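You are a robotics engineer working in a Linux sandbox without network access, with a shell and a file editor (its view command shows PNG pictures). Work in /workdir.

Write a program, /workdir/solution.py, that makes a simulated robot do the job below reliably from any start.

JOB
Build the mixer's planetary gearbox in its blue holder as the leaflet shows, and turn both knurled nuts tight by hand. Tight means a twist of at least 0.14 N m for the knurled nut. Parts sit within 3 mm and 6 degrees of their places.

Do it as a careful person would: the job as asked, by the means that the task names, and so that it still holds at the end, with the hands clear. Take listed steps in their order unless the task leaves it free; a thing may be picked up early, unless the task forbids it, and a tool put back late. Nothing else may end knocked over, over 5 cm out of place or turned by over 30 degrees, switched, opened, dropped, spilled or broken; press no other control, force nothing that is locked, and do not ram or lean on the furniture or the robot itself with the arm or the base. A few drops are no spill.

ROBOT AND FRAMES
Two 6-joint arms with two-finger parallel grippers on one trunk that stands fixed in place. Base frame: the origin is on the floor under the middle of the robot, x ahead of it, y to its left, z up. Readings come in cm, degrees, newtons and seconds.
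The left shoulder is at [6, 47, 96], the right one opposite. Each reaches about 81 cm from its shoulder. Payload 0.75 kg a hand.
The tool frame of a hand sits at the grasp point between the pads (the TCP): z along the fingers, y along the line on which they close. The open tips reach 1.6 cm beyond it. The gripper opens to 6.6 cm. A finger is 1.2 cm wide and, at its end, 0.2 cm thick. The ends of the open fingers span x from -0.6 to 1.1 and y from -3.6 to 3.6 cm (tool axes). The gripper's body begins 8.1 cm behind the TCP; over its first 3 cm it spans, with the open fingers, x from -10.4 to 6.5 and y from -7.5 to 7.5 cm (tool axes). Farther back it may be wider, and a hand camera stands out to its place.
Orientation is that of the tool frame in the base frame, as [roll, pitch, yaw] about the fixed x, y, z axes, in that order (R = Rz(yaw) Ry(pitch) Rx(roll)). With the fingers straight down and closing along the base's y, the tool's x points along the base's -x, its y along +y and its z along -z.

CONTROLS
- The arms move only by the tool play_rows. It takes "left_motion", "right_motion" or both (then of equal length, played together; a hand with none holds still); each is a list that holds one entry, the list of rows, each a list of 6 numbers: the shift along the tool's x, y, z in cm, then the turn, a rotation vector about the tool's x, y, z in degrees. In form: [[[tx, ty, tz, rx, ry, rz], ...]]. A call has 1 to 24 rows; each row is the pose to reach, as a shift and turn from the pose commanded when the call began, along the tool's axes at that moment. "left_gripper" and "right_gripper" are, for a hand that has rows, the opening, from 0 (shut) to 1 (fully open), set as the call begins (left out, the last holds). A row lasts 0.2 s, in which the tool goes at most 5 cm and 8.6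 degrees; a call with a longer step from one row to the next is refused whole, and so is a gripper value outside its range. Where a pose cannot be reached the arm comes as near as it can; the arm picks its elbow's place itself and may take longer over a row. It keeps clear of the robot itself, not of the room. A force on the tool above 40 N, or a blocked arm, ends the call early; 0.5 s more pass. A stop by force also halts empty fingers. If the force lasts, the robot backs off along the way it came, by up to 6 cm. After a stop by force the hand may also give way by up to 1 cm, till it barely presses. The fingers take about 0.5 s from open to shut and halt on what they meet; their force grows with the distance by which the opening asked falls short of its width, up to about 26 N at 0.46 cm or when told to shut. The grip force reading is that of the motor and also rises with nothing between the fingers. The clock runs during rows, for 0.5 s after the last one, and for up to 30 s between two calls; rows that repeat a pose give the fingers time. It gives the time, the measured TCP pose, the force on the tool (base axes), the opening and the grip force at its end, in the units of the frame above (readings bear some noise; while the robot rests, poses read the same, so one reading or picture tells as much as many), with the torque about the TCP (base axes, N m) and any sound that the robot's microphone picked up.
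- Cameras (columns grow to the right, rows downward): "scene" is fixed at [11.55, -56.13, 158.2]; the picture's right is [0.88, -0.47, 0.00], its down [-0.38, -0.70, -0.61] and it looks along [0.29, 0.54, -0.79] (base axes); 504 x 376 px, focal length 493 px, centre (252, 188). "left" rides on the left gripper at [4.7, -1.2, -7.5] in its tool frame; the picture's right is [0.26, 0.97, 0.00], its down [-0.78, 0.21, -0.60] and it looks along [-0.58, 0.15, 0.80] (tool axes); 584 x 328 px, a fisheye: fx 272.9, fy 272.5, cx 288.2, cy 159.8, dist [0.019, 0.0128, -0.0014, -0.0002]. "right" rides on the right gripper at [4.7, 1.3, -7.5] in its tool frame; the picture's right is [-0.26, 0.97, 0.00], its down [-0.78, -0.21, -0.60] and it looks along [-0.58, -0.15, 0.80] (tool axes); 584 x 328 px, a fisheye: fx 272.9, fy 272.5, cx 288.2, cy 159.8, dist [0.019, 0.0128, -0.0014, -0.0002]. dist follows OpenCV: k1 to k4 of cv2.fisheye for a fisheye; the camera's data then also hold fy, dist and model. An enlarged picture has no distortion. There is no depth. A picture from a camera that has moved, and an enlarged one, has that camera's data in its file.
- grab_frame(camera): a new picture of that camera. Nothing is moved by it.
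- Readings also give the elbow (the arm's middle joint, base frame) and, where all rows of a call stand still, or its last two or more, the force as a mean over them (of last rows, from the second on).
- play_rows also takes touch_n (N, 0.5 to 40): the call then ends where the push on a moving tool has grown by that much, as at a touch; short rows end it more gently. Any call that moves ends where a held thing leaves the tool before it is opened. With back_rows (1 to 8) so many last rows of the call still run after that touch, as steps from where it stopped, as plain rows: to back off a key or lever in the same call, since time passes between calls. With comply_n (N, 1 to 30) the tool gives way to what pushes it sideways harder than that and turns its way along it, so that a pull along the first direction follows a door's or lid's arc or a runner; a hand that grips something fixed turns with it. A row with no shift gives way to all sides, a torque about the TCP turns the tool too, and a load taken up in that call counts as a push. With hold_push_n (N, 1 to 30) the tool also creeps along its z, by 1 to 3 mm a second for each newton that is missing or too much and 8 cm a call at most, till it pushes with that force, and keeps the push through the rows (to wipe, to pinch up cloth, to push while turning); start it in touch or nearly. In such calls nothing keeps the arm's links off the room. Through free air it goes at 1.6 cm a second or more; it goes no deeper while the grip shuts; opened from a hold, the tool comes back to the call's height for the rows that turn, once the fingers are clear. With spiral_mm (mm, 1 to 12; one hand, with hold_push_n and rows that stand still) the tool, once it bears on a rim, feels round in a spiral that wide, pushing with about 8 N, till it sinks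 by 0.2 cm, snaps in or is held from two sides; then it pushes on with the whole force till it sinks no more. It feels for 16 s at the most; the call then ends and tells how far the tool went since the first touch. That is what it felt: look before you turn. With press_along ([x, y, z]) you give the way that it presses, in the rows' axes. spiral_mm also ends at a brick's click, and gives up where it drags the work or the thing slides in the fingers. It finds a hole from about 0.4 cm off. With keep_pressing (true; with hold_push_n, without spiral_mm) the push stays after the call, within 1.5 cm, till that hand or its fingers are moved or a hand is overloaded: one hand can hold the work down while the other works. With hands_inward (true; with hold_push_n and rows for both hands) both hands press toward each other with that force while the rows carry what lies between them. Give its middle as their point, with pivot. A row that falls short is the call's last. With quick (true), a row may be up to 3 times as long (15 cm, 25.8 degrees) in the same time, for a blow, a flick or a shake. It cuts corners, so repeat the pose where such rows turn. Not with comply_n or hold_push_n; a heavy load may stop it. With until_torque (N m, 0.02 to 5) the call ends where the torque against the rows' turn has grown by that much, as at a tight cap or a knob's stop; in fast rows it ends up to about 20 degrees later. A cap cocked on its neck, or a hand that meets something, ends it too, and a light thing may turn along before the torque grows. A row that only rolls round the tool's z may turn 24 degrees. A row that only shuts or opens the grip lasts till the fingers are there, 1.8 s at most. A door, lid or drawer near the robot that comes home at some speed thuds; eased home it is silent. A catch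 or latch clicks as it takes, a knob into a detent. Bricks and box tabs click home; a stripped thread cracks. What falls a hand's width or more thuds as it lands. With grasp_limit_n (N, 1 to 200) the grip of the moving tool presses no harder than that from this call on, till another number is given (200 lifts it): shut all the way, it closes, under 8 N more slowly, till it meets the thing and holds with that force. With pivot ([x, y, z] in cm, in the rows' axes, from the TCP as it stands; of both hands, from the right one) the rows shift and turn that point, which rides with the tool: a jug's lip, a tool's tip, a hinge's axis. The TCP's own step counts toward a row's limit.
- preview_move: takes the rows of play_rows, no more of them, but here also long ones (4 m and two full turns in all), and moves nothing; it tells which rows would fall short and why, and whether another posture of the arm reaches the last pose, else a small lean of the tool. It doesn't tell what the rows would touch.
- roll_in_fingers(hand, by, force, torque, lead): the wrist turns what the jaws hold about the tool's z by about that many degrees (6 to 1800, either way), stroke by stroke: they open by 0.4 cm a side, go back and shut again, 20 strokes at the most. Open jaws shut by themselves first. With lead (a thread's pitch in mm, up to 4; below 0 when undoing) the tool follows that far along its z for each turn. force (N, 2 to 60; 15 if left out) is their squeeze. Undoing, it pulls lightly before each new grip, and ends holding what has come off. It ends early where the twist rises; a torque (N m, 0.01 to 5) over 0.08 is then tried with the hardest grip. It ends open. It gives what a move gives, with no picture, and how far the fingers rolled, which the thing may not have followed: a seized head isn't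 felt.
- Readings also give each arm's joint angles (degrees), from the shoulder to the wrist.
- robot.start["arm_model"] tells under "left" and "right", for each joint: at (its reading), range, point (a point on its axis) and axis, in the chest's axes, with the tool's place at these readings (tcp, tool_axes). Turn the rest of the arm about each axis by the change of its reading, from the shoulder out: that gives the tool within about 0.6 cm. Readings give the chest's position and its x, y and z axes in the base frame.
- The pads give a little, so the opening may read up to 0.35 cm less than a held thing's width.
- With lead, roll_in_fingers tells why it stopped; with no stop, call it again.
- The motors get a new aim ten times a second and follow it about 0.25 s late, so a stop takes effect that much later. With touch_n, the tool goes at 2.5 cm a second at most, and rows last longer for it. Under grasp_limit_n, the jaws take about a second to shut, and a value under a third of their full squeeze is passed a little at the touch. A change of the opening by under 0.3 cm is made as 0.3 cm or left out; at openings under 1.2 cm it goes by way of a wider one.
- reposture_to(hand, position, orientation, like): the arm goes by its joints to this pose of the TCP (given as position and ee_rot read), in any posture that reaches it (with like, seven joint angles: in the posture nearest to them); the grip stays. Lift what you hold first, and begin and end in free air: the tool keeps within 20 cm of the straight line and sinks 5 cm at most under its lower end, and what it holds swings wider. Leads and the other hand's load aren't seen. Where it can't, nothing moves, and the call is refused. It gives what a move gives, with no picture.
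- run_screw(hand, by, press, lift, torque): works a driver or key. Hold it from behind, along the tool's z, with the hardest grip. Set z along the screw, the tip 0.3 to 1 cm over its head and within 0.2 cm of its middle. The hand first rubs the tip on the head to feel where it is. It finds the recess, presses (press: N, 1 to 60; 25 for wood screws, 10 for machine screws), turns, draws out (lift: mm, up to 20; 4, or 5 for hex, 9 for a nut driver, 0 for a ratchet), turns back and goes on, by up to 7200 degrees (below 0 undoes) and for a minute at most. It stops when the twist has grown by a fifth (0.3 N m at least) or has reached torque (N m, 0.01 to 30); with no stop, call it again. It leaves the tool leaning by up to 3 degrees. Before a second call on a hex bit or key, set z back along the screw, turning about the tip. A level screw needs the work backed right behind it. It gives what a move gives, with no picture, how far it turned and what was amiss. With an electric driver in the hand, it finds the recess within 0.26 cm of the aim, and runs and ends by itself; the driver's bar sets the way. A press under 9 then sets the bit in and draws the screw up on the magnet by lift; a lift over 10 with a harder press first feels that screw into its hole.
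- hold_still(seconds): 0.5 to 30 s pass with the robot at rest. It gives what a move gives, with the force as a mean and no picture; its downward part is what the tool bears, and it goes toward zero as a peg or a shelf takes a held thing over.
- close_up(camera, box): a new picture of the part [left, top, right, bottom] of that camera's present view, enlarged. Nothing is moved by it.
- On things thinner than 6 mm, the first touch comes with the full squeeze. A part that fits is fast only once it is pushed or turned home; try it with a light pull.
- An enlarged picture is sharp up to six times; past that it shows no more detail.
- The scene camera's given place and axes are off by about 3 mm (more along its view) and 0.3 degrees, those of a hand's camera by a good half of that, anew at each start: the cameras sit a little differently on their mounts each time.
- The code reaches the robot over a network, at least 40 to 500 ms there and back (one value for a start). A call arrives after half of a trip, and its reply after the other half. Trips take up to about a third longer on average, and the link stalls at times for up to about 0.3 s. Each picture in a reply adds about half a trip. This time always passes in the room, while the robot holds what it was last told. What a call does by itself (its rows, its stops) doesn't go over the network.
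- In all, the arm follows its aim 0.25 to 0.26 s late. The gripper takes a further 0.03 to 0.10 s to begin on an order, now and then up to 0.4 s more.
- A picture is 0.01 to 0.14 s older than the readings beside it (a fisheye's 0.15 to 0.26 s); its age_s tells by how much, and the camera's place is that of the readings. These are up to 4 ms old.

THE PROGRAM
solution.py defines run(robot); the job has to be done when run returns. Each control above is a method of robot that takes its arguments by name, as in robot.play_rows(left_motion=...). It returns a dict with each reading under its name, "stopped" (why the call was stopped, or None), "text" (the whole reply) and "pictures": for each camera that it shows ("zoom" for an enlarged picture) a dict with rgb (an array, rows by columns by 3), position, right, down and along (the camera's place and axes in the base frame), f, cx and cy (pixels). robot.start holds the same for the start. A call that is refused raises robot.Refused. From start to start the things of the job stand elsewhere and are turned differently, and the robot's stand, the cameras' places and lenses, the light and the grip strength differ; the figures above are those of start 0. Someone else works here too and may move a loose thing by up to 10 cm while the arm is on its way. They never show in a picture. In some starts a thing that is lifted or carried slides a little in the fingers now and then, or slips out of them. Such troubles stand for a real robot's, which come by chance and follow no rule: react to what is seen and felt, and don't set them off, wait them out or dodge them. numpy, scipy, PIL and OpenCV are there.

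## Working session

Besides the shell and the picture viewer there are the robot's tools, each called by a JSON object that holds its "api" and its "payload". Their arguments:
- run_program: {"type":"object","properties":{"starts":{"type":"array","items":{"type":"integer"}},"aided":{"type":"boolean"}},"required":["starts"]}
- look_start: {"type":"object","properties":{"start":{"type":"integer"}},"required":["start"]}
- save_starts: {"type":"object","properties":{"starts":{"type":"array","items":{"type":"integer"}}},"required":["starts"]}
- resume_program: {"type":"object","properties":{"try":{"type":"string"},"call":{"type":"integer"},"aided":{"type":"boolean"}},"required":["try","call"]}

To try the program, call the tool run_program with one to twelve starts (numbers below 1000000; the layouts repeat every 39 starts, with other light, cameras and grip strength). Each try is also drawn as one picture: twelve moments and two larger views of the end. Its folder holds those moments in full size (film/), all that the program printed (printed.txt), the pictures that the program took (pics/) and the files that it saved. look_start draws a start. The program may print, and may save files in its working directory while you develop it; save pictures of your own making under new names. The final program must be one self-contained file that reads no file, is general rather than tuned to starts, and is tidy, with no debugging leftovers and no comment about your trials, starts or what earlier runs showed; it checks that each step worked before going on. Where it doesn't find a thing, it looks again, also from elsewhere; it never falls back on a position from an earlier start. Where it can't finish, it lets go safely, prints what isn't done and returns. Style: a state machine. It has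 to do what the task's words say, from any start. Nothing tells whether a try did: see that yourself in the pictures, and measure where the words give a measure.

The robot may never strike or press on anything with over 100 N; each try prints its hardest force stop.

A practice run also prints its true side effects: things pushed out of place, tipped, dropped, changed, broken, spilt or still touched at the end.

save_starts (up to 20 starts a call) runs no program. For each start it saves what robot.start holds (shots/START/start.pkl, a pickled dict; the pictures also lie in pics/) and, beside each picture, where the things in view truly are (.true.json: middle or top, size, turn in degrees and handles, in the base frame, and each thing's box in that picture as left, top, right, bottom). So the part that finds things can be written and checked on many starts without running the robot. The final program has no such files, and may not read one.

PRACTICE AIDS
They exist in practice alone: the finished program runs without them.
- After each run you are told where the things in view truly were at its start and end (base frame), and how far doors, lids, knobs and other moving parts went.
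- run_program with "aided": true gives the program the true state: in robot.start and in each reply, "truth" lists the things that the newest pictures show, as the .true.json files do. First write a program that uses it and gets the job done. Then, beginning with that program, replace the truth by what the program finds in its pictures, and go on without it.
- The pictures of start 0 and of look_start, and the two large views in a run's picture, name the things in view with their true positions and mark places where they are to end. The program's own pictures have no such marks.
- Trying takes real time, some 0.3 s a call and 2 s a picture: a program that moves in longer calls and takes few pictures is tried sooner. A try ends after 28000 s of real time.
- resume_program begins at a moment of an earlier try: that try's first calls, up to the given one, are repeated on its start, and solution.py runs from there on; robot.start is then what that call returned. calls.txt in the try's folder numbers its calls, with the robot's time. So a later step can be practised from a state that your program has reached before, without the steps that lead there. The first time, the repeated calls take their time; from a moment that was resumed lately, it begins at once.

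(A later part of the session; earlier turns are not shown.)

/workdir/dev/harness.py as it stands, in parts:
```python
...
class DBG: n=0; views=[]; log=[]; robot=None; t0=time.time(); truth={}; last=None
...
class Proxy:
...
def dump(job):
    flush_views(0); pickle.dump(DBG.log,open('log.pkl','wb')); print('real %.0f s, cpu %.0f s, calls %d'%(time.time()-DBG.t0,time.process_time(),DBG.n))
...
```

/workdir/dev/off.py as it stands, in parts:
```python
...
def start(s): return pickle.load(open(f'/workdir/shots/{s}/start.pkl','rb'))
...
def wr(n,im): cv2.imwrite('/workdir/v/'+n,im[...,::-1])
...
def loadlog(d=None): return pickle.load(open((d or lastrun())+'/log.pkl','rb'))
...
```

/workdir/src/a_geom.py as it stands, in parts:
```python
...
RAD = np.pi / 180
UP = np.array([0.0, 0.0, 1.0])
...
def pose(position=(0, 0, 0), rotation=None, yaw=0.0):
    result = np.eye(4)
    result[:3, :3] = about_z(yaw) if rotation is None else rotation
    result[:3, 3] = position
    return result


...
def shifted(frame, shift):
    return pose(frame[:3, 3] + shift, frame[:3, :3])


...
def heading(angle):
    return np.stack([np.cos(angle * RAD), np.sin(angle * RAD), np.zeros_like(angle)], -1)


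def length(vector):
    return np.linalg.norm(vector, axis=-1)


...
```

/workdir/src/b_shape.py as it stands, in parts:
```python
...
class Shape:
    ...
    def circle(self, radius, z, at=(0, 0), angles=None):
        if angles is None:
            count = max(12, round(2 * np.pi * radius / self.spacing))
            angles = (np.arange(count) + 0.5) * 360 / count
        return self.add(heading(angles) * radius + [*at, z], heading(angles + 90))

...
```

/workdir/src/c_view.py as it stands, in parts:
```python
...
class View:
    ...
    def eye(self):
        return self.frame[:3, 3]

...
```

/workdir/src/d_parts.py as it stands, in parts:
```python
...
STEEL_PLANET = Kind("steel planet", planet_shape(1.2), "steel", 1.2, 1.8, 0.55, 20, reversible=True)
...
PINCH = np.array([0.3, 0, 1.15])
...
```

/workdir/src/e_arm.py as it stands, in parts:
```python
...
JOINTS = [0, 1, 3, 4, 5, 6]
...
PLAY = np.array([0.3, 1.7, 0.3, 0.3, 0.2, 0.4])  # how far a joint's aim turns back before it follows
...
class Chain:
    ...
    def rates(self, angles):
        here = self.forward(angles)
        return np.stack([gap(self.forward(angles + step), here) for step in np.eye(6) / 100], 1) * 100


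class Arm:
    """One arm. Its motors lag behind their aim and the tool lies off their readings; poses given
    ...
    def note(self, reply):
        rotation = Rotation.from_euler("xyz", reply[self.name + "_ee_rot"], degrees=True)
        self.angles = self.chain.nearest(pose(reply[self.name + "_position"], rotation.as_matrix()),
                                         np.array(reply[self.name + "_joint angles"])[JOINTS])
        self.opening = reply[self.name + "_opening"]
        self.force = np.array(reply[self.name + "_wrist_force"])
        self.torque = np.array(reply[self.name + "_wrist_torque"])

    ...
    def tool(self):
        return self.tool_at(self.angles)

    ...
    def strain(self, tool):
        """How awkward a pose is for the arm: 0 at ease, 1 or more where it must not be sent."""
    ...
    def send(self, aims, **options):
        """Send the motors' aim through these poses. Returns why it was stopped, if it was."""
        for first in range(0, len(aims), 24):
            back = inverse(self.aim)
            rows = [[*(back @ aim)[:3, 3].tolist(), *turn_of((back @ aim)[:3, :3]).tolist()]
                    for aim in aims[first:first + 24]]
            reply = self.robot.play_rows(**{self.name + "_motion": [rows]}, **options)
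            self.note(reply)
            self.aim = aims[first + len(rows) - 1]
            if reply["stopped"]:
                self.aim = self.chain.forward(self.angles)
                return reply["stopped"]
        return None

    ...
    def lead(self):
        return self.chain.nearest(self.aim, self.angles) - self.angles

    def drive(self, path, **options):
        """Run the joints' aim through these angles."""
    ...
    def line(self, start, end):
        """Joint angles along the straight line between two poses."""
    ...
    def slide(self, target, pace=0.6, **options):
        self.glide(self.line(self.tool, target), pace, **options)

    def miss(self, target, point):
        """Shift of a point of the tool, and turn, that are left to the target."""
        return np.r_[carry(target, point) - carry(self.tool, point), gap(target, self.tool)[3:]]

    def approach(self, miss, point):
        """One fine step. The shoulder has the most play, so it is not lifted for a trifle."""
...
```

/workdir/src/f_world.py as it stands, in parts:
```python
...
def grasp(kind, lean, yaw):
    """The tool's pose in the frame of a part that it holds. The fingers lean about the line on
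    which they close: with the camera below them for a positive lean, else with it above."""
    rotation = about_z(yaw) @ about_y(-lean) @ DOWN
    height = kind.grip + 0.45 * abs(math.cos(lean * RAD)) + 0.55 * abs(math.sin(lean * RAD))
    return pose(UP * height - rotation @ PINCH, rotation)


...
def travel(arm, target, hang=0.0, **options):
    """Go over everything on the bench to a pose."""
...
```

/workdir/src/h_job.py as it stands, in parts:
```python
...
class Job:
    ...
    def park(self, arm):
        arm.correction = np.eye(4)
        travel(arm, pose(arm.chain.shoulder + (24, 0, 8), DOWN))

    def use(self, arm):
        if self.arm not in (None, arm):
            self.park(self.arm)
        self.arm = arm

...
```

```bash
cd /workdir; cat > /tmp/a.py <<'E'
exec(open('/workdir/dev/lib.py').read())
np.set_printoptions(precision=2,suppress=True,linewidth=200,floatmode='fixed',sign=' ')
L=loadlog('/workdir/runs/018_start2')
k=0
for l in L:
    if 'drive' in l and 6<=l['drive']<=75:
        print(l['drive'],l['n'],'da',(l['aim']-l['q0']-l['lead0'])[:5],'dq',(l['q']-l['q0'])[:5],'lead',l['lead'][:5],'%.2f'%l['lag'][1])
E
python3 /tmp/a.py
```

```text
6 2 da [-0.15  0.24  0.28 -0.09 -0.27] dq [-0.20  0.16  0.70 -0.67 -0.81] lead [-0.01  0.21  0.54  0.23 -0.41] -1.62
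7 2 da [ 0.26  0.27  0.10  0.04 -0.25] dq [ 0.21 -0.03  0.49 -0.01 -0.47] lead [ 0.04  0.52  0.15  0.28 -0.19] -1.62
8 2 da [-0.01  0.21 -0.20  0.09 -0.11] dq [-0.03  0.43 -0.17  0.10  0.18] lead [ 0.06  0.30  0.12  0.27 -0.47] -1.62
9 2 da [-0.01  0.00 -0.32  0.02  0.24] dq [ 0.01  0.13 -0.09  0.56 -0.02] lead [ 0.04  0.17 -0.11 -0.27 -0.22] -1.62
10 2 da [-0.23  0.00 -0.47 -0.04  0.47] dq [-0.00  0.14 -0.61 -0.32  0.41] lead [-0.18  0.03  0.03  0.02 -0.16] -1.62
11 2 da [-0.08  0.00 -0.24 -0.01  0.45] dq [-0.00  0.02 -0.05 -0.04  0.12] lead [-0.26  0.01 -0.16  0.05  0.17] -1.62
12 2 da [-0.07  0.00 -0.24 -0.01  0.39] dq [-0.04 -0.03 -0.35  0.05  0.70] lead [-0.28  0.04 -0.05 -0.00 -0.15] -1.62
13 2 da [-0.04  0.03  0.04 -0.01 -0.25] dq [-0.07  0.15 -0.48 -0.06  0.32] lead [-0.26 -0.09  0.47  0.05 -0.72] -1.62
14 2 da [ 0.02  0.00  0.30 -0.01 -0.17] dq [-0.00  0.03 -0.03 -0.02 -0.11] lead [-0.24 -0.12  0.80  0.06 -0.78] -1.62
15 2 da [ 0.02  0.00  0.16  0.00 -0.00] dq [ 0.01 -0.08  0.91 -0.00 -0.74] lead [-0.23 -0.04  0.05  0.07 -0.05] -1.62
16 2 da [ 0.01  0.00 -0.53  0.01  0.48] dq [-0.04  0.04 -0.04  0.07  0.23] lead [-0.18 -0.07 -0.44  0.00  0.21] -1.62
17 2 da [ 0.03  0.00 -0.47  0.00  0.31] dq [-0.01 -0.06 -0.56 -0.07  0.61] lead [-0.14 -0.02 -0.36  0.08 -0.09] -1.62
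18 2 da [ 0.03  0.32 -0.01  0.02 -0.55] dq [-0.00  0.33 -0.93 -0.09  0.28] lead [-0.11 -0.03  0.57  0.19 -0.91] -1.62
19 2 da [ 0.03  0.12  0.62  0.03 -0.39] dq [ 0.01  0.08  0.34  0.00 -0.64] lead [-0.09  0.01  0.84  0.22 -0.67] -1.62
20 2 da [ 0.03  0.00  0.41  0.03 -0.08] dq [ 0.01 -0.00  0.26  0.05 -0.15] lead [-0.06  0.01  0.99  0.19 -0.60] -1.62
21 2 da [ 0.02  0.00  0.19  0.02  0.04] dq [-0.01  0.03  0.58  0.06 -0.19] lead [-0.04 -0.02  0.60  0.14 -0.37] -1.62
22 2 da [ 0.01  0.00 -0.45 -0.00  0.32] dq [-0.02  0.05 -0.07  0.06  0.24] lead [-0.01 -0.08  0.22  0.09 -0.29] -1.62
23 2 da [ 0.01  0.00 -0.40 -0.02  0.18] dq [ 0.06 -0.03 -0.55 -0.08  0.47] lead [-0.05 -0.04  0.38  0.15 -0.58] -1.62
24 2 da [-0.02  0.00  0.23 -0.01 -0.35] dq [-0.02  0.09 -0.21  0.07 -0.08] lead [-0.05 -0.13  0.81  0.07 -0.86] -1.62
25 2 da [-0.03  0.00  0.13  0.01 -0.02] dq [ 0.03 -0.01  0.09 -0.16 -0.23] lead [-0.11 -0.12  0.84  0.24 -0.65] -1.62
26 2 da [-0.03  0.00  0.07  0.04  0.21] dq [-0.04 -0.02  0.54  0.04 -0.21] lead [-0.10 -0.10  0.37  0.24 -0.23] -1.62
27 2 da [-0.00  0.00 -0.45  0.04  0.28] dq [-0.01  0.02 -0.11  0.34  0.27] lead [-0.10 -0.12  0.02 -0.06 -0.22] -1.62
28 2 da [-0.04  0.00 -0.29 -0.11  0.09] dq [-0.03 -0.07 -0.46 -0.04  0.32] lead [-0.11 -0.06  0.19 -0.14 -0.45] -1.62
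29 2 da [-0.01  0.02  0.36 -0.03 -0.44] dq [-0.01  0.02 -0.03  0.00  0.02] lead [-0.11 -0.06  0.58 -0.17 -0.92] -1.62
30 2 da [-0.01  0.01  0.28 -0.03 -0.38] dq [-0.02  0.08  0.02 -0.52 -0.64] lead [-0.10 -0.13  0.84  0.31 -0.65] -1.62
31 2 da [ 0.19  0.00  0.13  0.09  0.35] dq [ 0.01  0.03  0.18  0.17 -0.07] lead [ 0.08 -0.16  0.79  0.22 -0.23] -1.62
32 2 da [ 0.06  0.00  0.19  0.03  0.06] dq [ 0.04  0.07  0.48  0.07  0.08] lead [ 0.10 -0.23  0.49  0.19 -0.25] -1.62
33 2 da [ 0.03  0.14  0.10  0.06 -0.62] dq [ 0.05 -0.02  0.07 -0.09 -0.08] lead [ 0.08 -0.07  0.53  0.33 -0.80] -1.62
34 2 da [-0.00  0.16  0.08  0.06 -0.54] dq [ 0.09 -0.02  0.10  0.03 -0.80] lead [-0.01  0.11  0.50  0.36 -0.54] -1.62
35 2 da [-0.14  0.00  0.22  0.04 -0.10] dq [ 0.02  0.03  0.12  0.08 -0.34] lead [-0.18  0.09  0.61  0.32 -0.30] -1.62
36 2 da [-0.10  0.00  0.17  0.03  0.18] dq [-0.04  0.03  0.17  0.23  0.06] lead [-0.24  0.06  0.61  0.11 -0.18] -1.62
37 2 da [-0.10  0.03  0.19  0.00 -0.25] dq [-0.09 -0.00  0.39  0.16 -0.15] lead [-0.26  0.09  0.41 -0.04 -0.27] -1.62
38 2 da [-0.05  0.13 -0.04 -0.01 -0.24] dq [-0.07  0.14  0.16 -0.06 -0.11] lead [-0.23  0.08  0.21 -0.00 -0.40] -1.62
41 53 da [ 15.19 -18.48  21.30 -31.39   0.28] dq [ 14.88 -17.22  21.27 -31.62  -0.02] lead [ 0.08 -1.18  0.25  0.22 -0.10] -1.62
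42 8 da [-0.35  3.91  2.21 -1.56 -3.93] dq [ 0.08  2.10  2.65 -1.84 -4.25] lead [-0.35  0.64 -0.19  0.49  0.22] -1.51
43 2 da [-0.22  0.48 -0.03  0.00 -0.27] dq [-0.37  0.80 -0.10  0.53  0.23] lead [-0.21  0.31 -0.11 -0.03 -0.28] -1.40
44 2 da [ 0.08  0.18 -0.46 -0.02 -0.03] dq [ 0.03  0.25 -0.58 -0.15  0.08] lead [-0.16  0.24  0.01  0.10 -0.39] -1.40
45 2 da [ 0.05  0.00  0.16 -0.01 -0.00] dq [-0.00  0.02 -0.04  0.01  0.02] lead [-0.11  0.21  0.21  0.09 -0.41] -1.40
46 2 da [ 0.06  0.00  0.07 -0.01  0.10] dq [-0.01  0.01  0.02  0.04 -0.07] lead [-0.04  0.20  0.27  0.04 -0.24] -1.40
47 2 da [ 0.07  0.00  0.03 -0.02  0.14] dq [-0.00  0.02  0.01 -0.01 -0.03] lead [ 0.02  0.18  0.28  0.03 -0.08] -1.40
48 2 da [ 0.07  0.00 -0.01 -0.01  0.20] dq [ 0.02 -0.01  0.10 -0.05 -0.08] lead [ 0.07  0.20  0.17  0.07  0.20] -1.40
49 2 da [ 0.09  0.20  0.09 -0.04 -0.26] dq [ 0.09 -0.01  0.13 -0.08  0.07] lead [ 0.07  0.41  0.14  0.11 -0.12] -1.40
50 2 da [ 0.04  0.23 -0.09 -0.05 -0.19] dq [-0.01  0.08  0.03  0.16 -0.11] lead [ 0.12  0.56  0.02 -0.10 -0.19] -1.40
51 2 da [ 0.01  0.15 -0.06 -0.05 -0.12] dq [ 0.04  0.29 -0.07 -0.16 -0.01] lead [ 0.09  0.42  0.02  0.00 -0.31] -1.40
52 2 da [ 0.03  0.00 -0.20 -0.00  0.24] dq [ 0.02  0.04 -0.05 -0.06  0.06] lead [ 0.10  0.38 -0.13  0.05 -0.12] -1.40
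53 2 da [ 0.03  0.00 -0.23  0.01  0.24] dq [ 0.01  0.02 -0.03  0.00  0.01] lead [ 0.12  0.36 -0.33  0.06  0.11] -1.40
54 2 da [ 0.03  0.00 -0.23  0.01  0.27] dq [ 0.06 -0.01 -0.07 -0.35  0.22] lead [ 0.09  0.37 -0.49  0.42  0.16] -1.40
55 2 da [ 0.03  0.00 -0.12  0.11  0.05] dq [ 0.09 -0.02 -0.03 -0.02  0.08] lead [ 0.04  0.39 -0.58  0.55  0.13] -1.40
56 2 da [-0.11  0.15  0.01  0.02 -0.32] dq [-0.02  0.10 -0.17  0.61  0.06] lead [-0.06  0.45 -0.40 -0.04 -0.25] -1.40
57 2 da [-0.13  0.13  0.14 -0.15 -0.27] dq [-0.01  0.01  0.03 -0.15 -0.39] lead [-0.18  0.57 -0.29 -0.05 -0.13] -1.40
58 2 da [-0.13  0.02  0.23 -0.06 -0.19] dq [-0.16  0.18  0.01 -0.07 -0.34] lead [-0.14  0.41 -0.08 -0.03  0.01] -1.40
59 2 da [ 0.01  0.00  0.22 -0.05  0.04] dq [-0.00  0.18  0.00 -0.08  0.44] lead [-0.13  0.24  0.14 -0.00 -0.39] -1.40
60 2 da [ 0.04  0.10  0.12 -0.04 -0.28] dq [-0.02 -0.03  0.09 -0.08 -0.16] lead [-0.08  0.36  0.17  0.03 -0.51] -1.40
61 2 da [ 0.10  0.10  0.11 -0.03 -0.23] dq [ 0.03  0.06  0.06 -0.17 -0.02] lead [-0.00  0.40  0.22  0.17 -0.71] -1.40
62 2 da [ 0.05  0.11  0.09 -0.01 -0.26] dq [ 0.02  0.12  0.06 -0.22 -0.83] lead [ 0.02  0.39  0.24  0.38 -0.14] -1.40
63 2 da [ 0.04  0.00  0.18 -0.00  0.29] dq [-0.03 -0.00  0.36 -0.02 -0.13] lead [ 0.10  0.39  0.07  0.40  0.27] -1.40
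64 2 da [ 0.03  0.04  0.14 -0.02 -0.20] dq [ 0.01  0.02  0.17 -0.08 -0.04] lead [ 0.11  0.41  0.04  0.46  0.11] -1.40
65 11 da [  4.55  19.01 -44.51  12.65  19.92] dq [  4.72  19.44 -44.54  12.51  20.19] lead [-0.07 -0.02  0.07  0.60 -0.16] -1.40
66 6 da [-0.36  0.48  4.76 -0.85 -5.12] dq [-0.18  0.48  4.15 -0.39 -4.60] lead [-0.24 -0.01  0.68  0.14 -0.68] -1.48
67 2 da [-0.03  0.33  0.11 -0.00 -0.33] dq [ 0.01  0.07  0.18 -0.14 -0.53] lead [-0.28  0.25  0.61  0.28 -0.48] -1.54
68 2 da [-0.02  0.14  0.26  0.01 -0.17] dq [-0.02  0.30  0.36 -0.09 -0.31] lead [-0.28  0.10  0.51  0.39 -0.33] -1.54
69 2 da [ 0.02  0.00 -0.38  0.03  0.38] dq [-0.04 -0.03  0.12  0.01 -0.10] lead [-0.22  0.13  0.00  0.41  0.15] -1.54
70 2 da [ 0.10  0.00 -0.32  0.03  0.34] dq [-0.02 -0.04  0.07  0.11  0.15] lead [-0.10  0.17 -0.38  0.32  0.34] -1.54
71 2 da [ 0.05  0.00 -0.31  0.02  0.15] dq [ 0.01  0.10 -0.80 -0.06  0.75] lead [-0.07  0.08  0.10  0.40 -0.26] -1.54
72 2 da [ 0.06  0.08  0.00  0.02 -0.21] dq [-0.00  0.30 -0.32  0.06  0.11] lead [-0.00 -0.14  0.42  0.37 -0.58] -1.54
73 2 da [ 0.06  0.00 -0.10  0.02  0.17] dq [-0.00  0.00 -0.00  0.00  0.00] lead [ 0.06 -0.14  0.33  0.39 -0.41] -1.54
74 2 da [ 0.06  0.00 -0.10  0.02  0.11] dq [ 0.05  0.02 -0.04  0.03  0.01] lead [ 0.08 -0.16  0.27  0.38 -0.31] -1.54
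75 2 da [ 0.06  0.15  0.19  0.01 -0.29] dq [ 0.05 -0.07  0.17  0.01 -0.11] lead [ 0.08  0.06  0.29  0.38 -0.49] -1.54
```

```bash
cd /workdir; cat > /tmp/a.py <<'E'
exec(open('/workdir/dev/lib.py').read())
np.set_printoptions(precision=2,suppress=True,linewidth=200,floatmode='fixed',sign=' ')
S=start(2)
class R: start=S
L=loadlog('/workdir/runs/018_start2')
arms={n:Arm(R,n) for n in('left','right')}
D=[]
for l in L:
    if 'name' in l and l['name']=='play_rows':
        n='left' if 'left_motion' in l['args'] else 'right'
        a=arms[n]; a.note(l['r']); J=a.chain.rates(a.angles)
        tau=(J[:3].T/RAD/100)@a.force+J[3:].T@a.torque
    if 'drive' in l and l['n']==2: D.append((l['drive'],*l['lead'],*tau,*(l['q']-l['q0']),*(l['aim']-l['q0']-l['lead0'])))
D=np.array(D)
im=np.full((660,1320,3),255,np.uint8)
for j in range(6):
    x0,y0=220+440*(j%3),165+330*(j//3); sx=[300,80,150,200,150,200][j]; sy=[80,25,35,200,80,400][j]
    cv2.line(im,(x0-200,y0),(x0+200,y0),(0,0,0)); cv2.line(im,(x0,y0-150),(x0,y0+150),(0,0,0))
    for r in D:
        c=(200,0,0) if r[13+j]>.12 else (0,0,220) if r[13+j]<-.12 else (0,150,0)
        cv2.circle(im,(int(x0+r[1+j]*sx),int(y0+r[7+j]*sy)),2,c,-1)
    cv2.putText(im,'J%d lead(%d px/deg) -tau(%d px/Nm)'%(JOINTS[j]+1,sx,sy),(x0-200,y0-145),0,.45,(0,0,0))
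wr('a.png',im)
E
python3 /tmp/a.py
```

```text
(no output)
```

View /workdir/v/a.png

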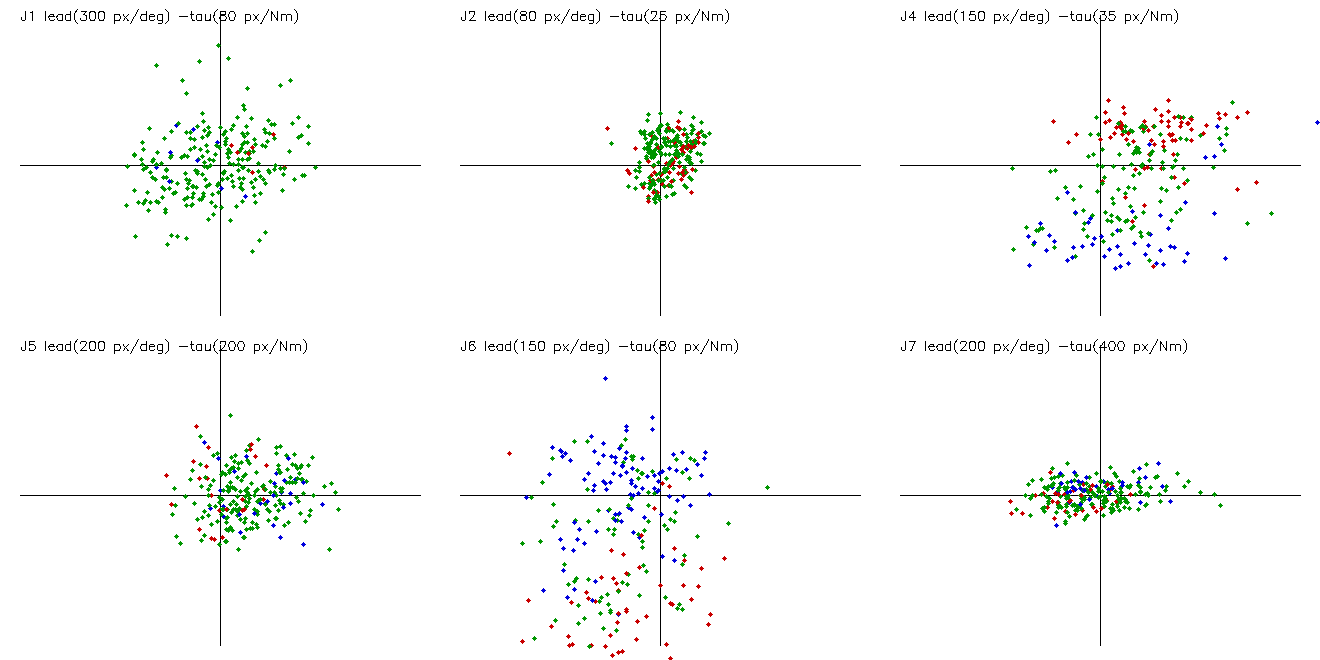

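```bash
cd /workdir; cat > /tmp/a.py <<'E'
exec(open('/workdir/dev/lib.py').read())
np.set_printoptions(precision=2,suppress=True,linewidth=200,floatmode='fixed',sign=' ')
S=start(2)
class R: start=S
L=loadlog('/workdir/runs/018_start2')
arms={n:Arm(R,n) for n in('left','right')}
for l in L:
    if 'name' in l and l['name']=='play_rows':
        n='left' if 'left_motion' in l['args'] else 'right'
        a=arms[n]; a.note(l['r']); J=a.chain.rates(a.angles)
        tau=(J[:3].T/RAD/100)@a.force+J[3:].T@a.torque
    if 'drive' in l and 6<=l['drive']<=64 and l['n']==2:
        C=a.chain; out=heading(C.sense*l['q'][0]); side=np.cross(UP,out)
        f=lambda v:np.array([(J@v)[:3]@out,(J@v)[2],(J@v)[3:]@side])
        print(l['drive'],'cmd',f(l['aim']-l['q0']-l['lead0']),'got',f(l['q']-l['q0']),'lead',f(l['lead']),'dq',(l['q']-l['q0'])[[1,2,4]],'F %5.1f %5.1f'%(a.force@out,a.force[2]),'T %.2f'%(a.torque@side))
print(np.array([f(e) for e in np.eye(6)[[1,2,4]]]))
E
python3 /tmp/a.py
```

```text
6 cmd [-0.06 -0.42  0.24] got [-0.06 -0.54  0.08] lead [-0.13 -0.53  0.32] dq [ 0.16  0.70 -0.81] F   1.8   2.4 T 0.15
7 cmd [-0.01 -0.33  0.13] got [-0.07 -0.22 -0.00] lead [-0.07 -0.64  0.44] dq [-0.03  0.49 -0.47] F   0.6   2.3 T 0.18
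8 cmd [ 0.09 -0.07 -0.11] got [-0.04 -0.39  0.43] lead [ 0.06 -0.32 -0.09] dq [ 0.43 -0.17  0.18] F  -8.3   0.1 T -0.15
9 cmd [ 0.06  0.18 -0.09] got [ 0.03 -0.06 -0.04] lead [ 0.09 -0.09 -0.14] dq [ 0.13 -0.09 -0.02] F  -6.9   1.1 T 0.02
10 cmd [ 0.06  0.24 -0.00] got [ 0.11  0.18 -0.02] lead [ 0.04 -0.03 -0.12] dq [ 0.14 -0.61  0.41] F -11.1  -0.2 T -0.17
11 cmd [-0.03  0.09  0.20] got [-0.02 -0.01  0.10] lead [ 0.03  0.07 -0.02] dq [ 0.02 -0.05  0.12] F  -5.4  -0.6 T -0.18
12 cmd [-0.02  0.10  0.14] got [-0.06  0.15  0.31] lead [ 0.08  0.02 -0.20] dq [-0.03 -0.35  0.70] F  -9.9  -0.1 T -0.18
13 cmd [ 0.06 -0.02 -0.19] got [ 0.09  0.10  0.00] lead [ 0.05 -0.10 -0.38] dq [ 0.15 -0.48  0.32] F -10.1   0.0 T -0.11
14 cmd [-0.07 -0.18  0.13] got [ 0.04  0.00 -0.12] lead [-0.07 -0.28 -0.14] dq [ 0.03 -0.03 -0.11] F   1.4   1.6 T 0.21
15 cmd [-0.07 -0.11  0.16] got [-0.15 -0.40  0.08] lead [ 0.01  0.01 -0.05] dq [-0.08  0.91 -0.74] F   5.4   1.7 T 0.14
16 cmd [ 0.08  0.28 -0.04] got [-0.06 -0.05  0.21] lead [ 0.14  0.35 -0.31] dq [ 0.04 -0.04  0.23] F  -7.7  -1.5 T -0.20
17 cmd [ 0.10  0.27 -0.16] got [ 0.06  0.34  0.00] lead [ 0.19  0.28 -0.47] dq [-0.06 -0.56  0.61] F  -8.9  -1.2 T -0.17
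18 cmd [ 0.13 -0.26 -0.23] got [ 0.26  0.21 -0.31] lead [ 0.05 -0.19 -0.39] dq [ 0.33 -0.93  0.28] F -11.1  -0.7 T -0.15
19 cmd [-0.15 -0.49  0.34] got [ 0.04 -0.22 -0.21] lead [-0.14 -0.46  0.17] dq [ 0.08  0.34 -0.64] F   2.9   2.4 T 0.18
20 cmd [-0.15 -0.26  0.33] got [-0.06 -0.15  0.12] lead [-0.23 -0.57  0.38] dq [-0.00  0.26 -0.15] F   1.6   3.2 T 0.14
21 cmd [-0.09 -0.14  0.23] got [-0.19 -0.39  0.43] lead [-0.14 -0.32  0.18] dq [ 0.03  0.58 -0.19] F   2.5   2.2 T 0.15
22 cmd [ 0.09  0.25 -0.13] got [-0.05 -0.05  0.21] lead [ 0.00 -0.02 -0.17] dq [ 0.05 -0.07  0.24] F  -7.1  -0.5 T -0.20
23 cmd [ 0.11  0.24 -0.22] got [ 0.09  0.33 -0.10] lead [ 0.03 -0.11 -0.29] dq [-0.03 -0.55  0.47] F -11.0  -0.8 T -0.15
24 cmd [ 0.01 -0.10 -0.14] got [ 0.10  0.05 -0.23] lead [-0.06 -0.26 -0.19] dq [ 0.09 -0.21 -0.08] F  -0.3   2.2 T 0.19
25 cmd [-0.05 -0.08  0.11] got [ 0.03 -0.02 -0.14] lead [-0.13 -0.32  0.05] dq [-0.01  0.09 -0.23] F   2.8   0.7 T 0.08
26 cmd [-0.09 -0.08  0.28] got [-0.16 -0.31  0.31] lead [-0.07 -0.09  0.02] dq [-0.02  0.54 -0.21] F   4.5   1.6 T 0.14
27 cmd [ 0.11  0.26 -0.17] got [-0.04  0.02  0.18] lead [ 0.08  0.16 -0.33] dq [ 0.02 -0.11  0.27] F  -9.1  -0.3 T -0.18
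28 cmd [ 0.10  0.18 -0.20] got [ 0.11  0.33 -0.21] lead [ 0.07  0.00 -0.31] dq [-0.07 -0.46  0.32] F -11.4  -0.6 T -0.17
29 cmd [-0.02 -0.19 -0.06] got [ 0.01 -0.00 -0.00] lead [ 0.05 -0.19 -0.38] dq [ 0.02 -0.03  0.02] F  -4.1   1.5 T 0.03
30 cmd [-0.00 -0.14 -0.09] got [ 0.17 -0.02 -0.49] lead [-0.13 -0.31  0.02] dq [ 0.08  0.02 -0.64] F   3.5   1.0 T 0.19
31 cmd [-0.17 -0.14  0.48] got [-0.06 -0.14  0.12] lead [-0.24 -0.31  0.39] dq [ 0.03  0.18 -0.07] F   1.8   2.3 T -0.16
32 cmd [-0.10 -0.13  0.25] got [-0.24 -0.41  0.62] lead [-0.10 -0.03  0.01] dq [ 0.07  0.48  0.08] F   3.4   1.7 T 0.12
33 cmd [ 0.13 -0.13 -0.37] got [-0.01 -0.02 -0.00] lead [ 0.03 -0.14 -0.36] dq [-0.02  0.07 -0.08] F  -3.2   0.5 T 0.06
34 cmd [ 0.11 -0.14 -0.32] got [ 0.20  0.09 -0.72] lead [-0.06 -0.37  0.05] dq [-0.02  0.10 -0.80] F  -3.3   2.7 T 0.11
35 cmd [-0.06 -0.13  0.12] got [ 0.05 -0.05 -0.19] lead [-0.17 -0.45  0.36] dq [ 0.03  0.12 -0.34] F   2.3   2.5 T 0.18
36 cmd [-0.12 -0.14  0.34] got [-0.09 -0.15  0.23] lead [-0.21 -0.44  0.47] dq [ 0.03  0.17  0.06] F   2.5   1.2 T 0.06
37 cmd [-0.01 -0.12 -0.03] got [-0.12 -0.23  0.21] lead [-0.10 -0.34  0.22] dq [-0.00  0.39 -0.15] F   3.1   2.1 T 0.16
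38 cmd [ 0.07 -0.08 -0.15] got [-0.05 -0.25  0.19] lead [ 0.03 -0.16 -0.12] dq [ 0.14  0.16 -0.11] F  -8.4   1.2 T -0.04
43 cmd [ 0.02 -0.42  0.20] got [-0.18 -0.80  0.98] lead [ 0.09 -0.20 -0.03] dq [ 0.80 -0.10  0.23] F  -6.8   0.7 T 0.07
44 cmd [ 0.23  0.12 -0.31] got [ 0.25  0.12 -0.30] lead [ 0.07 -0.21 -0.04] dq [ 0.25 -0.58  0.08] F  -8.2   0.8 T -0.10
45 cmd [-0.08 -0.10  0.15] got [ 0.01 -0.00  0.00] lead [-0.02 -0.31  0.10] dq [ 0.02 -0.04  0.02] F  -1.1   1.2 T 0.11
46 cmd [-0.06 -0.05  0.15] got [ 0.01 -0.02 -0.05] lead [-0.09 -0.34  0.29] dq [ 0.01  0.02 -0.07] F   2.6   1.2 T 0.12
47 cmd [-0.05 -0.03  0.15] got [-0.00 -0.02  0.00] lead [-0.15 -0.35  0.44] dq [ 0.02  0.01 -0.03] F  -2.1   1.4 T -0.14
48 cmd [-0.05 -0.02  0.17] got [-0.02 -0.04  0.00] lead [-0.17 -0.33  0.61] dq [-0.01  0.10 -0.08] F   1.6   1.1 T -0.09
49 cmd [ 0.01 -0.23  0.03] got [-0.07 -0.07  0.08] lead [-0.09 -0.49  0.56] dq [-0.01  0.13  0.07] F   1.2   2.7 T 0.08
50 cmd [ 0.08 -0.15 -0.04] got [ 0.00 -0.10  0.08] lead [-0.01 -0.53  0.44] dq [ 0.08  0.03 -0.11] F  -0.1   1.8 T 0.15
51 cmd [ 0.06 -0.09 -0.03] got [ 0.01 -0.23  0.23] lead [ 0.04 -0.39  0.18] dq [ 0.29 -0.07 -0.01] F  -2.3   2.2 T 0.13
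52 cmd [ 0.03  0.10  0.02] got [ 0.01 -0.01  0.05] lead [ 0.06 -0.29  0.15] dq [ 0.04 -0.05  0.06] F  -3.7   1.5 T 0.01
53 cmd [ 0.05  0.11 -0.01] got [ 0.01 -0.00  0.00] lead [ 0.10 -0.17  0.14] dq [ 0.02 -0.03  0.01] F  -1.3   0.6 T 0.01
54 cmd [ 0.04  0.11  0.01] got [-0.01  0.06  0.06] lead [ 0.15 -0.12  0.09] dq [-0.01 -0.07  0.22] F  -7.7   1.0 T -0.14
55 cmd [ 0.04  0.06 -0.08] got [ 0.00  0.03 -0.00] lead [ 0.19 -0.10  0.01] dq [-0.02 -0.03  0.08] F  -8.4  -0.1 T -0.13
56 cmd [ 0.06 -0.13 -0.13] got [ 0.03 -0.06  0.05] lead [ 0.22 -0.16 -0.18] dq [ 0.10 -0.17  0.06] F  -6.0   0.6 T 0.08
57 cmd [-0.01 -0.17  0.02] got [ 0.11  0.03 -0.35] lead [ 0.10 -0.37  0.19] dq [ 0.01  0.03 -0.39] F  -3.2   2.7 T 0.16
58 cmd [-0.07 -0.13  0.07] got [ 0.06 -0.14 -0.13] lead [-0.03 -0.36  0.39] dq [ 0.18  0.01 -0.34] F  -0.9   1.9 T 0.15
59 cmd [-0.12 -0.13  0.23] got [-0.16 -0.22  0.57] lead [ 0.00 -0.28  0.05] dq [ 0.18  0.00  0.44] F  -6.9   0.1 T -0.16
60 cmd [ 0.02 -0.14 -0.07] got [ 0.01  0.00 -0.08] lead [ 0.01 -0.41  0.07] dq [-0.03  0.09 -0.16] F  -4.0   1.1 T -0.01
61 cmd [ 0.01 -0.14 -0.04] got [-0.02 -0.08  0.05] lead [ 0.04 -0.47 -0.01] dq [ 0.06  0.06 -0.02] F  -2.8   1.7 T 0.06
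62 cmd [ 0.02 -0.14 -0.07] got [ 0.22 -0.05 -0.61] lead [-0.15 -0.55  0.53] dq [ 0.12  0.06 -0.83] F  -0.3   1.7 T 0.01
63 cmd [-0.18 -0.14  0.41] got [-0.15 -0.20  0.17] lead [-0.19 -0.49  0.77] dq [-0.00  0.36 -0.13] F   1.2   1.3 T 0.04
64 cmd [-0.02 -0.11 -0.02] got [-0.08 -0.12  0.13] lead [-0.12 -0.48  0.62] dq [ 0.02  0.17 -0.04] F   2.7   2.3 T 0.15
[[ 0.05 -0.88 -0.33]
 [ 0.18 -0.52 -0.33]
 [ 0.14 -0.03 -0.38]]
```

```bash
cd /workdir; cat > dev/t2.py <<'E'
from scipy.optimize import lsq_linear
def rates_at(arm,point):
    rates = arm.chain.rates(arm.angles + arm.offsets)
    rates[:3] += np.cross(rates[3:].T * RAD, arm.tool[:3, :3] @ point).T
    return rates
def cart(gain,rg,rows=(0.7,1),lift=False):
    def f(arm,m):
        J=rates_at(arm,PINCH); ch=np.linalg.solve(J,m*[gain,gain,.85,rg,rg,rg]); lead=arm.lead
        if ch[1]>.02: lead[1]=max(lead[1],arm.lag[1]+PLAY[1]-.4)
        arm.drive([arm.angles+lead+s*ch for s in rows])
    return f
def ratchet(gain,pen):
    def f(arm,m):
        J=rates_at(arm,PINCH); W=np.array([50,50,12,2,2,1.]); A=np.vstack([J*W[:,None],np.eye(6)*1.5]); b=np.r_[m*W*[gain,gain,.85,.4,.4,.4],np.zeros(6)]
        side=np.where(arm.play>PLAY/2,1,-1); best=None
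        for fl in itertools.product((1,-1),repeat=5):
            fl=np.array([fl[0],1,*fl[1:]]); s=side*fl; s[1]=1
            x,r=nnls(A*s,b); c=r*r+pen*((fl<0)*[1,0,1.5,.5,1,.05]).sum()
            if best is None or c<best[0]: best=c,x*s,fl
        _,ch,fl=best; lead=arm.lead+(fl<0)*np.sign(ch)*PLAY*.6
        if ch[1]>.02: lead[1]=max(arm.lead[1],arm.lag[1]+PLAY[1]-.4)
        arm.play=np.where(np.abs(ch)>.01,PLAY*(ch>0),arm.play)
        arm.drive([arm.angles+lead+s*ch for s in (.7,1)])
    return f
from scipy.optimize import nnls
V={'now':lambda arm,m:arm.approach(m,PINCH),'c.4':cart(.4,.15),'c.8':cart(.8,.15),'c.6hold':cart(.6,.15,(1,1,1,1)),'r.6':ratchet(.6,2),'r.9':ratchet(.9,4)}
def run(robot):
    DBG.robot=robot=Proxy(robot); job=Job(robot); rng=np.random.default_rng(int(robot.start['left_position'][0]*100))
    try:
        for arm in job.arms: job.park(arm)
        E={k:[] for k in V}
        for arm in job.arms:
          job.use(arm)
          for trial in range(3):
            while True:
                p=np.array([rng.uniform(42,54),rng.uniform(-12,12),91]); lean=rng.choice([-30,-20,-10,10,25])
                T=pose(p)@grasp(STEEL_PLANET,lean,rng.uniform(0,360))
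                if arm.strain(T)<.6 and arm.strain(shifted(T,UP*-12))<.8: break
            T=shifted(T,-UP*5)
            for name,f in V.items():
                travel(arm,shifted(T,UP*4)); arm.slide(shifted(T,UP*1.3),.4); R=[]
                for k in range(20):
                    m=arm.miss(shifted(T,-UP*.5),PINCH); R.append((-m[2]-.5,length(m[:2]),length(m[3:])))
                    if m[2]>-.1: break
                    m[2]=-.2; f(arm,m)
                E[name].append(np.array(R))
        pickle.dump(E,open('E.pkl','wb'))
    except Exception: traceback.print_exc()
    finally: dump(job)
E
./mk harness t2; cat > /tmp/e.py <<'E'
import glob,pickle,sys,numpy as np
np.set_printoptions(precision=2,suppress=True,linewidth=200)
A={}
for f in glob.glob('/workdir/runs/%s_*/E.pkl'%sys.argv[1]):
    for k,v in pickle.load(open(f,'rb')).items(): A.setdefault(k,[]).extend(v)
for k,v in A.items():
    e=np.concatenate([r[r[:,0]<.4,1] for r in v]); dz=np.concatenate([np.diff(r[:,0]) for r in v])
    print(k,'n',len(e),'rms %.3f'%np.sqrt((e**2).mean()),'pct',np.percentile(e,[50,80,95,100]),'rot %.2f'%np.mean([r[-1,2] for r in v]),'steps %.1f'%np.mean([len(r) for r in v]),'dz',np.percentile(dz,[0,5,50,95]))
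E
```

```text
(no output)
```

{"api": "run_program", "payload": {"starts": [1,2,3,4]}}

```text
start 1: the program ran to its end; ended at 562 s after 464 calls; force stops 0; side effects: none; picture: runs/019_start1/film.png
truly, at the start (base frame, cm): gearbox housing middle [35.1, 2.9, 77.8], turned -102.0 degrees; large ball bearing middle [44.6, 24.8, 74.4], turned -134.0 degrees; output carrier middle [37.1, -40.6, 77.0], turned 153.0 degrees; black planet carrier middle [48.2, -28.5, 77.3], turned -90.0 degrees; motor pinion middle [51.2, -4.5, 75.9], turned 167.0 degrees; steel planet gear middle [29.9, -7.4, 74.6], turned -117.0 degrees; steel planet gear middle [36.7, -24.3, 74.6], turned 77.0 degrees; steel planet gear middle [39.8, -32.7, 74.6], turned -87.0 degrees; steel planet gear middle [26.6, -16.4, 74.6], turned -68.0 degrees; bronze planet gear middle [36.6, -7.6, 74.5], turned 61.0 degrees; bronze planet gear middle [34.7, -11.9, 74.5], turned -2.0 degrees; bronze planet gear middle [43.7, -13.8, 74.5], turned 20.0 degrees; tall black ring gear middle [32.6, 23.1, 75.0], turned -164.0 degrees; short bronze ring gear middle [40.2, 13.6, 74.7], turned -173.0 degrees; gearbox end cover middle [53.7, 24.8, 74.8], turned 125.0 degrees; small ball bearing middle [58.0, -35.4, 74.4], turned 52.0 degrees
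truly, at the end (base frame, cm): gearbox housing middle [35.1, 2.9, 77.8], turned -102.0 degrees; large ball bearing middle [44.6, 24.8, 74.4], turned -134.0 degrees; output carrier middle [37.1, -40.6, 77.0], turned 153.0 degrees; black planet carrier middle [48.2, -28.5, 77.3], turned -90.0 degrees; motor pinion middle [51.2, -4.5, 75.9], turned 167.0 degrees; steel planet gear middle [29.9, -7.4, 74.6], turned -117.0 degrees; steel planet gear middle [36.7, -24.3, 74.6], turned 77.0 degrees; steel planet gear middle [39.8, -32.7, 74.6], turned -87.0 degrees; steel planet gear middle [26.6, -16.4, 74.6], turned -68.0 degrees; bronze planet gear middle [36.6, -7.6, 74.5], turned 61.0 degrees; bronze planet gear middle [34.7, -11.9, 74.5], turned -2.0 degrees; bronze planet gear middle [43.7, -13.8, 74.5], turned 20.0 degrees; tall black ring gear middle [32.6, 23.1, 75.0], turned -164.0 degrees; short bronze ring gear middle [40.2, 13.6, 74.7], turned -173.0 degrees; gearbox end cover middle [53.7, 24.8, 74.8], turned 125.0 degrees; small ball bearing middle [58.0, -35.4, 74.4], turned 52.0 degrees
real 293 s, cpu 7 s, calls 464

start 2: the program ran to its end; ended at 639 s after 454 calls; force stops 0; side effects: none; picture: runs/019_start2/film.png
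truly, at the start (base frame, cm): gearbox housing middle [33.2, 3.2, 77.8], turned -26.0 degrees; large ball bearing middle [29.2, 11.4, 74.4], turned -5.0 degrees; output carrier middle [40.3, -39.1, 77.0], turned -105.0 degrees; black planet carrier middle [50.6, -20.8, 77.3], turned -91.0 degrees; motor pinion middle [32.6, -14.4, 75.9], turned 102.0 degrees; steel planet gear middle [29.4, -12.3, 74.6], turned 110.0 degrees; steel planet gear middle [32.7, -17.9, 74.6], turned 177.0 degrees; steel planet gear middle [33.7, -29.1, 74.6], turned -140.0 degrees; steel planet gear middle [45.1, -30.5, 74.6], turned -1.0 degrees; bronze planet gear middle [38.4, -4.5, 74.5], turned -172.0 degrees; bronze planet gear middle [31.8, -6.4, 74.5], turned 99.0 degrees; bronze planet gear middle [44.9, -18.7, 74.5], turned 14.0 degrees; tall black ring gear middle [35.6, 29.0, 75.0], turned -100.0 degrees; short bronze ring gear middle [38.1, 16.5, 74.7], turned -124.0 degrees; gearbox end cover middle [59.2, 29.8, 74.8], turned -164.0 degrees; small ball bearing middle [61.1, -27.5, 74.4], turned 13.0 degrees
truly, at the end (base frame, cm): gearbox housing middle [33.2, 3.2, 77.8], turned -26.0 degrees; large ball bearing middle [29.2, 11.4, 74.4], turned -5.0 degrees; output carrier middle [40.3, -39.1, 77.0], turned -105.0 degrees; black planet carrier middle [50.6, -20.8, 77.3], turned -91.0 degrees; motor pinion middle [32.6, -14.4, 75.9], turned 102.0 degrees; steel planet gear middle [29.4, -12.3, 74.6], turned 110.0 degrees; steel planet gear middle [32.7, -17.9, 74.6], turned 177.0 degrees; steel planet gear middle [33.7, -29.1, 74.6], turned -140.0 degrees; steel planet gear middle [45.1, -30.5, 74.6], turned -1.0 degrees; bronze planet gear middle [38.4, -4.5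, 74.5], turned -172.0 degrees; bronze planet gear middle [31.8, -6.4, 74.5], turned 99.0 degrees; bronze planet gear middle [44.9, -18.7, 74.5], turned 14.0 degrees; tall black ring gear middle [35.6, 29.0, 75.0], turned -100.0 degrees; short bronze ring gear middle [38.1, 16.5, 74.7], turned -124.0 degrees; gearbox end cover middle [59.2, 29.8, 74.8], turned -164.0 degrees; small ball bearing middle [61.1, -27.5, 74.4], turned 13.0 degrees
real 324 s, cpu 7 s, calls 454

start 3: the program ran to its end; ended at 564 s after 459 calls; force stops 0; side effects: none; picture: runs/019_start3/film.png
truly, at the start (base frame, cm): gearbox housing middle [40.9, 34.7, 77.8], turned 89.0 degrees; large ball bearing middle [40.5, 24.4, 74.4], turned -5.0 degrees; output carrier middle [39.6, -23.3, 77.0], turned -163.0 degrees; black planet carrier middle [54.9, -8.8, 77.3], turned -88.0 degrees; motor pinion middle [37.6, 11.6, 76.8], turned 41.0 degrees; steel planet gear middle [33.3, 0.0, 74.6], turned -71.0 degrees; steel planet gear middle [36.7, 7.9, 74.6], turned -83.0 degrees; steel planet gear middle [45.0, -21.8, 74.6], turned 159.0 degrees; steel planet gear middle [36.2, -16.2, 74.6], turned -98.0 degrees; bronze planet gear middle [37.4, 11.6, 74.5], turned -123.0 degrees; bronze planet gear middle [44.8, -0.6, 74.5], turned 16.0 degrees; bronze planet gear middle [41.0, -8.2, 74.5], turned -99.0 degrees; tall black ring gear middle [49.5, 39.3, 75.0], turned -99.0 degrees; short bronze ring gear middle [53.0, 27.1, 74.7], turned 166.0 degrees; gearbox end cover middle [60.8, 38.0, 74.8], turned -94.0 degrees; small ball bearing middle [40.8, 2.4, 74.4], turned -18.0 degrees
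truly, at the end (base frame, cm): gearbox housing middle [40.9, 34.7, 77.8], turned 89.0 degrees; large ball bearing middle [40.5, 24.4, 74.4], turned -5.0 degrees; output carrier middle [39.6, -23.3, 77.0], turned -163.0 degrees; black planet carrier middle [54.9, -8.8, 77.3], turned -88.0 degrees; motor pinion middle [37.6, 11.6, 76.8], turned 41.0 degrees; steel planet gear middle [33.3, 0.0, 74.6], turned -71.0 degrees; steel planet gear middle [36.7, 7.9, 74.6], turned -83.0 degrees; steel planet gear middle [45.0, -21.8, 74.6], turned 159.0 degrees; steel planet gear middle [36.2, -16.2, 74.6], turned -98.0 degrees; bronze planet gear middle [37.4, 11.6, 74.5], turned -123.0 degrees; bronze planet gear middle [44.8, -0.6, 74.5], turned 16.0 degrees; bronze planet gear middle [41.0, -8.2, 74.5], turned -99.0 degrees; tall black ring gear middle [49.5, 39.3, 75.0], turned -99.0 degrees; short bronze ring gear middle [53.0, 27.1, 74.7], turned 166.0 degrees; gearbox end cover middle [60.8, 38.0, 74.8], turned -94.0 degrees; small ball bearing middle [40.8, 2.4, 74.4], turned -18.0 degrees
real 287 s, cpu 7 s, calls 459

start 4: the program ran to its end; ended at 568 s after 465 calls; force stops 0; side effects: none; picture: runs/019_start4/film.png
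truly, at the start (base frame, cm): gearbox housing middle [33.7, 19.0, 77.8], turned 77.0 degrees; large ball bearing middle [28.5, 6.7, 74.4], turned -169.0 degrees; output carrier middle [44.3, 18.2, 77.0], turned -174.0 degrees; black planet carrier middle [49.3, -17.0, 77.3], turned -91.0 degrees; motor pinion middle [30.7, 1.1, 76.8], turned 9.0 degrees; steel planet gear middle [37.2, 6.7, 74.6], turned -60.0 degrees; steel planet gear middle [40.8, -20.1, 74.6], turned 179.0 degrees; steel planet gear middle [31.1, -14.3, 74.6], turned 2.0 degrees; steel planet gear middle [32.8, -20.7, 74.6], turned -71.0 degrees; bronze planet gear middle [34.6, 10.8, 74.5], turned 16.0 degrees; bronze planet gear middle [30.5, 1.5, 74.5], turned 89.0 degrees; bronze planet gear middle [38.7, -14.2, 74.5], turned -81.0 degrees; tall black ring gear middle [31.4, 31.9, 75.0], turned 130.0 degrees; short bronze ring gear middle [45.8, 28.5, 74.7], turned -85.0 degrees; gearbox end cover middle [57.5, 37.3, 74.8], turned 164.0 degrees; small ball bearing middle [57.6, -17.9, 74.4], turned 179.0 degrees
truly, at the end (base frame, cm): gearbox housing middle [33.7, 19.0, 77.8], turned 77.0 degrees; large ball bearing middle [28.5, 6.7, 74.4], turned -169.0 degrees; output carrier middle [44.3, 18.2, 77.0], turned -174.0 degrees; black planet carrier middle [49.3, -17.0, 77.3], turned -91.0 degrees; motor pinion middle [30.7, 1.1, 76.8], turned 9.0 degrees; steel planet gear middle [37.2, 6.7, 74.6], turned -60.0 degrees; steel planet gear middle [40.8, -20.1, 74.6], turned 179.0 degrees; steel planet gear middle [31.1, -14.3, 74.6], turned 2.0 degrees; steel planet gear middle [32.8, -20.7, 74.6], turned -71.0 degrees; bronze planet gear middle [34.6, 10.8, 74.5], turned 16.0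 degrees; bronze planet gear middle [30.5, 1.5, 74.5], turned 89.0 degrees; bronze planet gear middle [38.7, -14.2, 74.5], turned -81.0 degrees; tall black ring gear middle [31.4, 31.9, 75.0], turned 130.0 degrees; short bronze ring gear middle [45.8, 28.5, 74.7], turned -85.0 degrees; gearbox end cover middle [57.5, 37.3, 74.8], turned 164.0 degrees; small ball bearing middle [57.6, -17.9, 74.4], turned 179.0 degrees
real 299 s, cpu 7 s, calls 465
```

```bash
python3 /tmp/e.py 019
```

```text
now n 141 rms 0.103 pct [0.08 0.13 0.19 0.24] rot 0.63 steps 11.5 dz [-0.69 -0.43 -0.17 -0.01]
c.4 n 149 rms 0.100 pct [0.08 0.12 0.18 0.26] rot 0.27 steps 12.1 dz [-0.64 -0.37 -0.17 -0.03]
c.8 n 127 rms 0.112 pct [0.1  0.14 0.18 0.29] rot 0.29 steps 11.0 dz [-0.65 -0.41 -0.19 -0.02]
c.6hold n 129 rms 0.090 pct [0.07 0.11 0.15 0.31] rot 0.31 steps 11.4 dz [-0.72 -0.45 -0.17 -0.03]
r.6 n 140 rms 0.076 pct [0.06 0.1  0.13 0.19] rot 0.69 steps 12.1 dz [-0.65 -0.38 -0.17 -0.01]
r.9 n 147 rms 0.097 pct [0.08 0.12 0.17 0.23] rot 0.71 steps 12.0 dz [-0.65 -0.42 -0.16 -0.  ]
```

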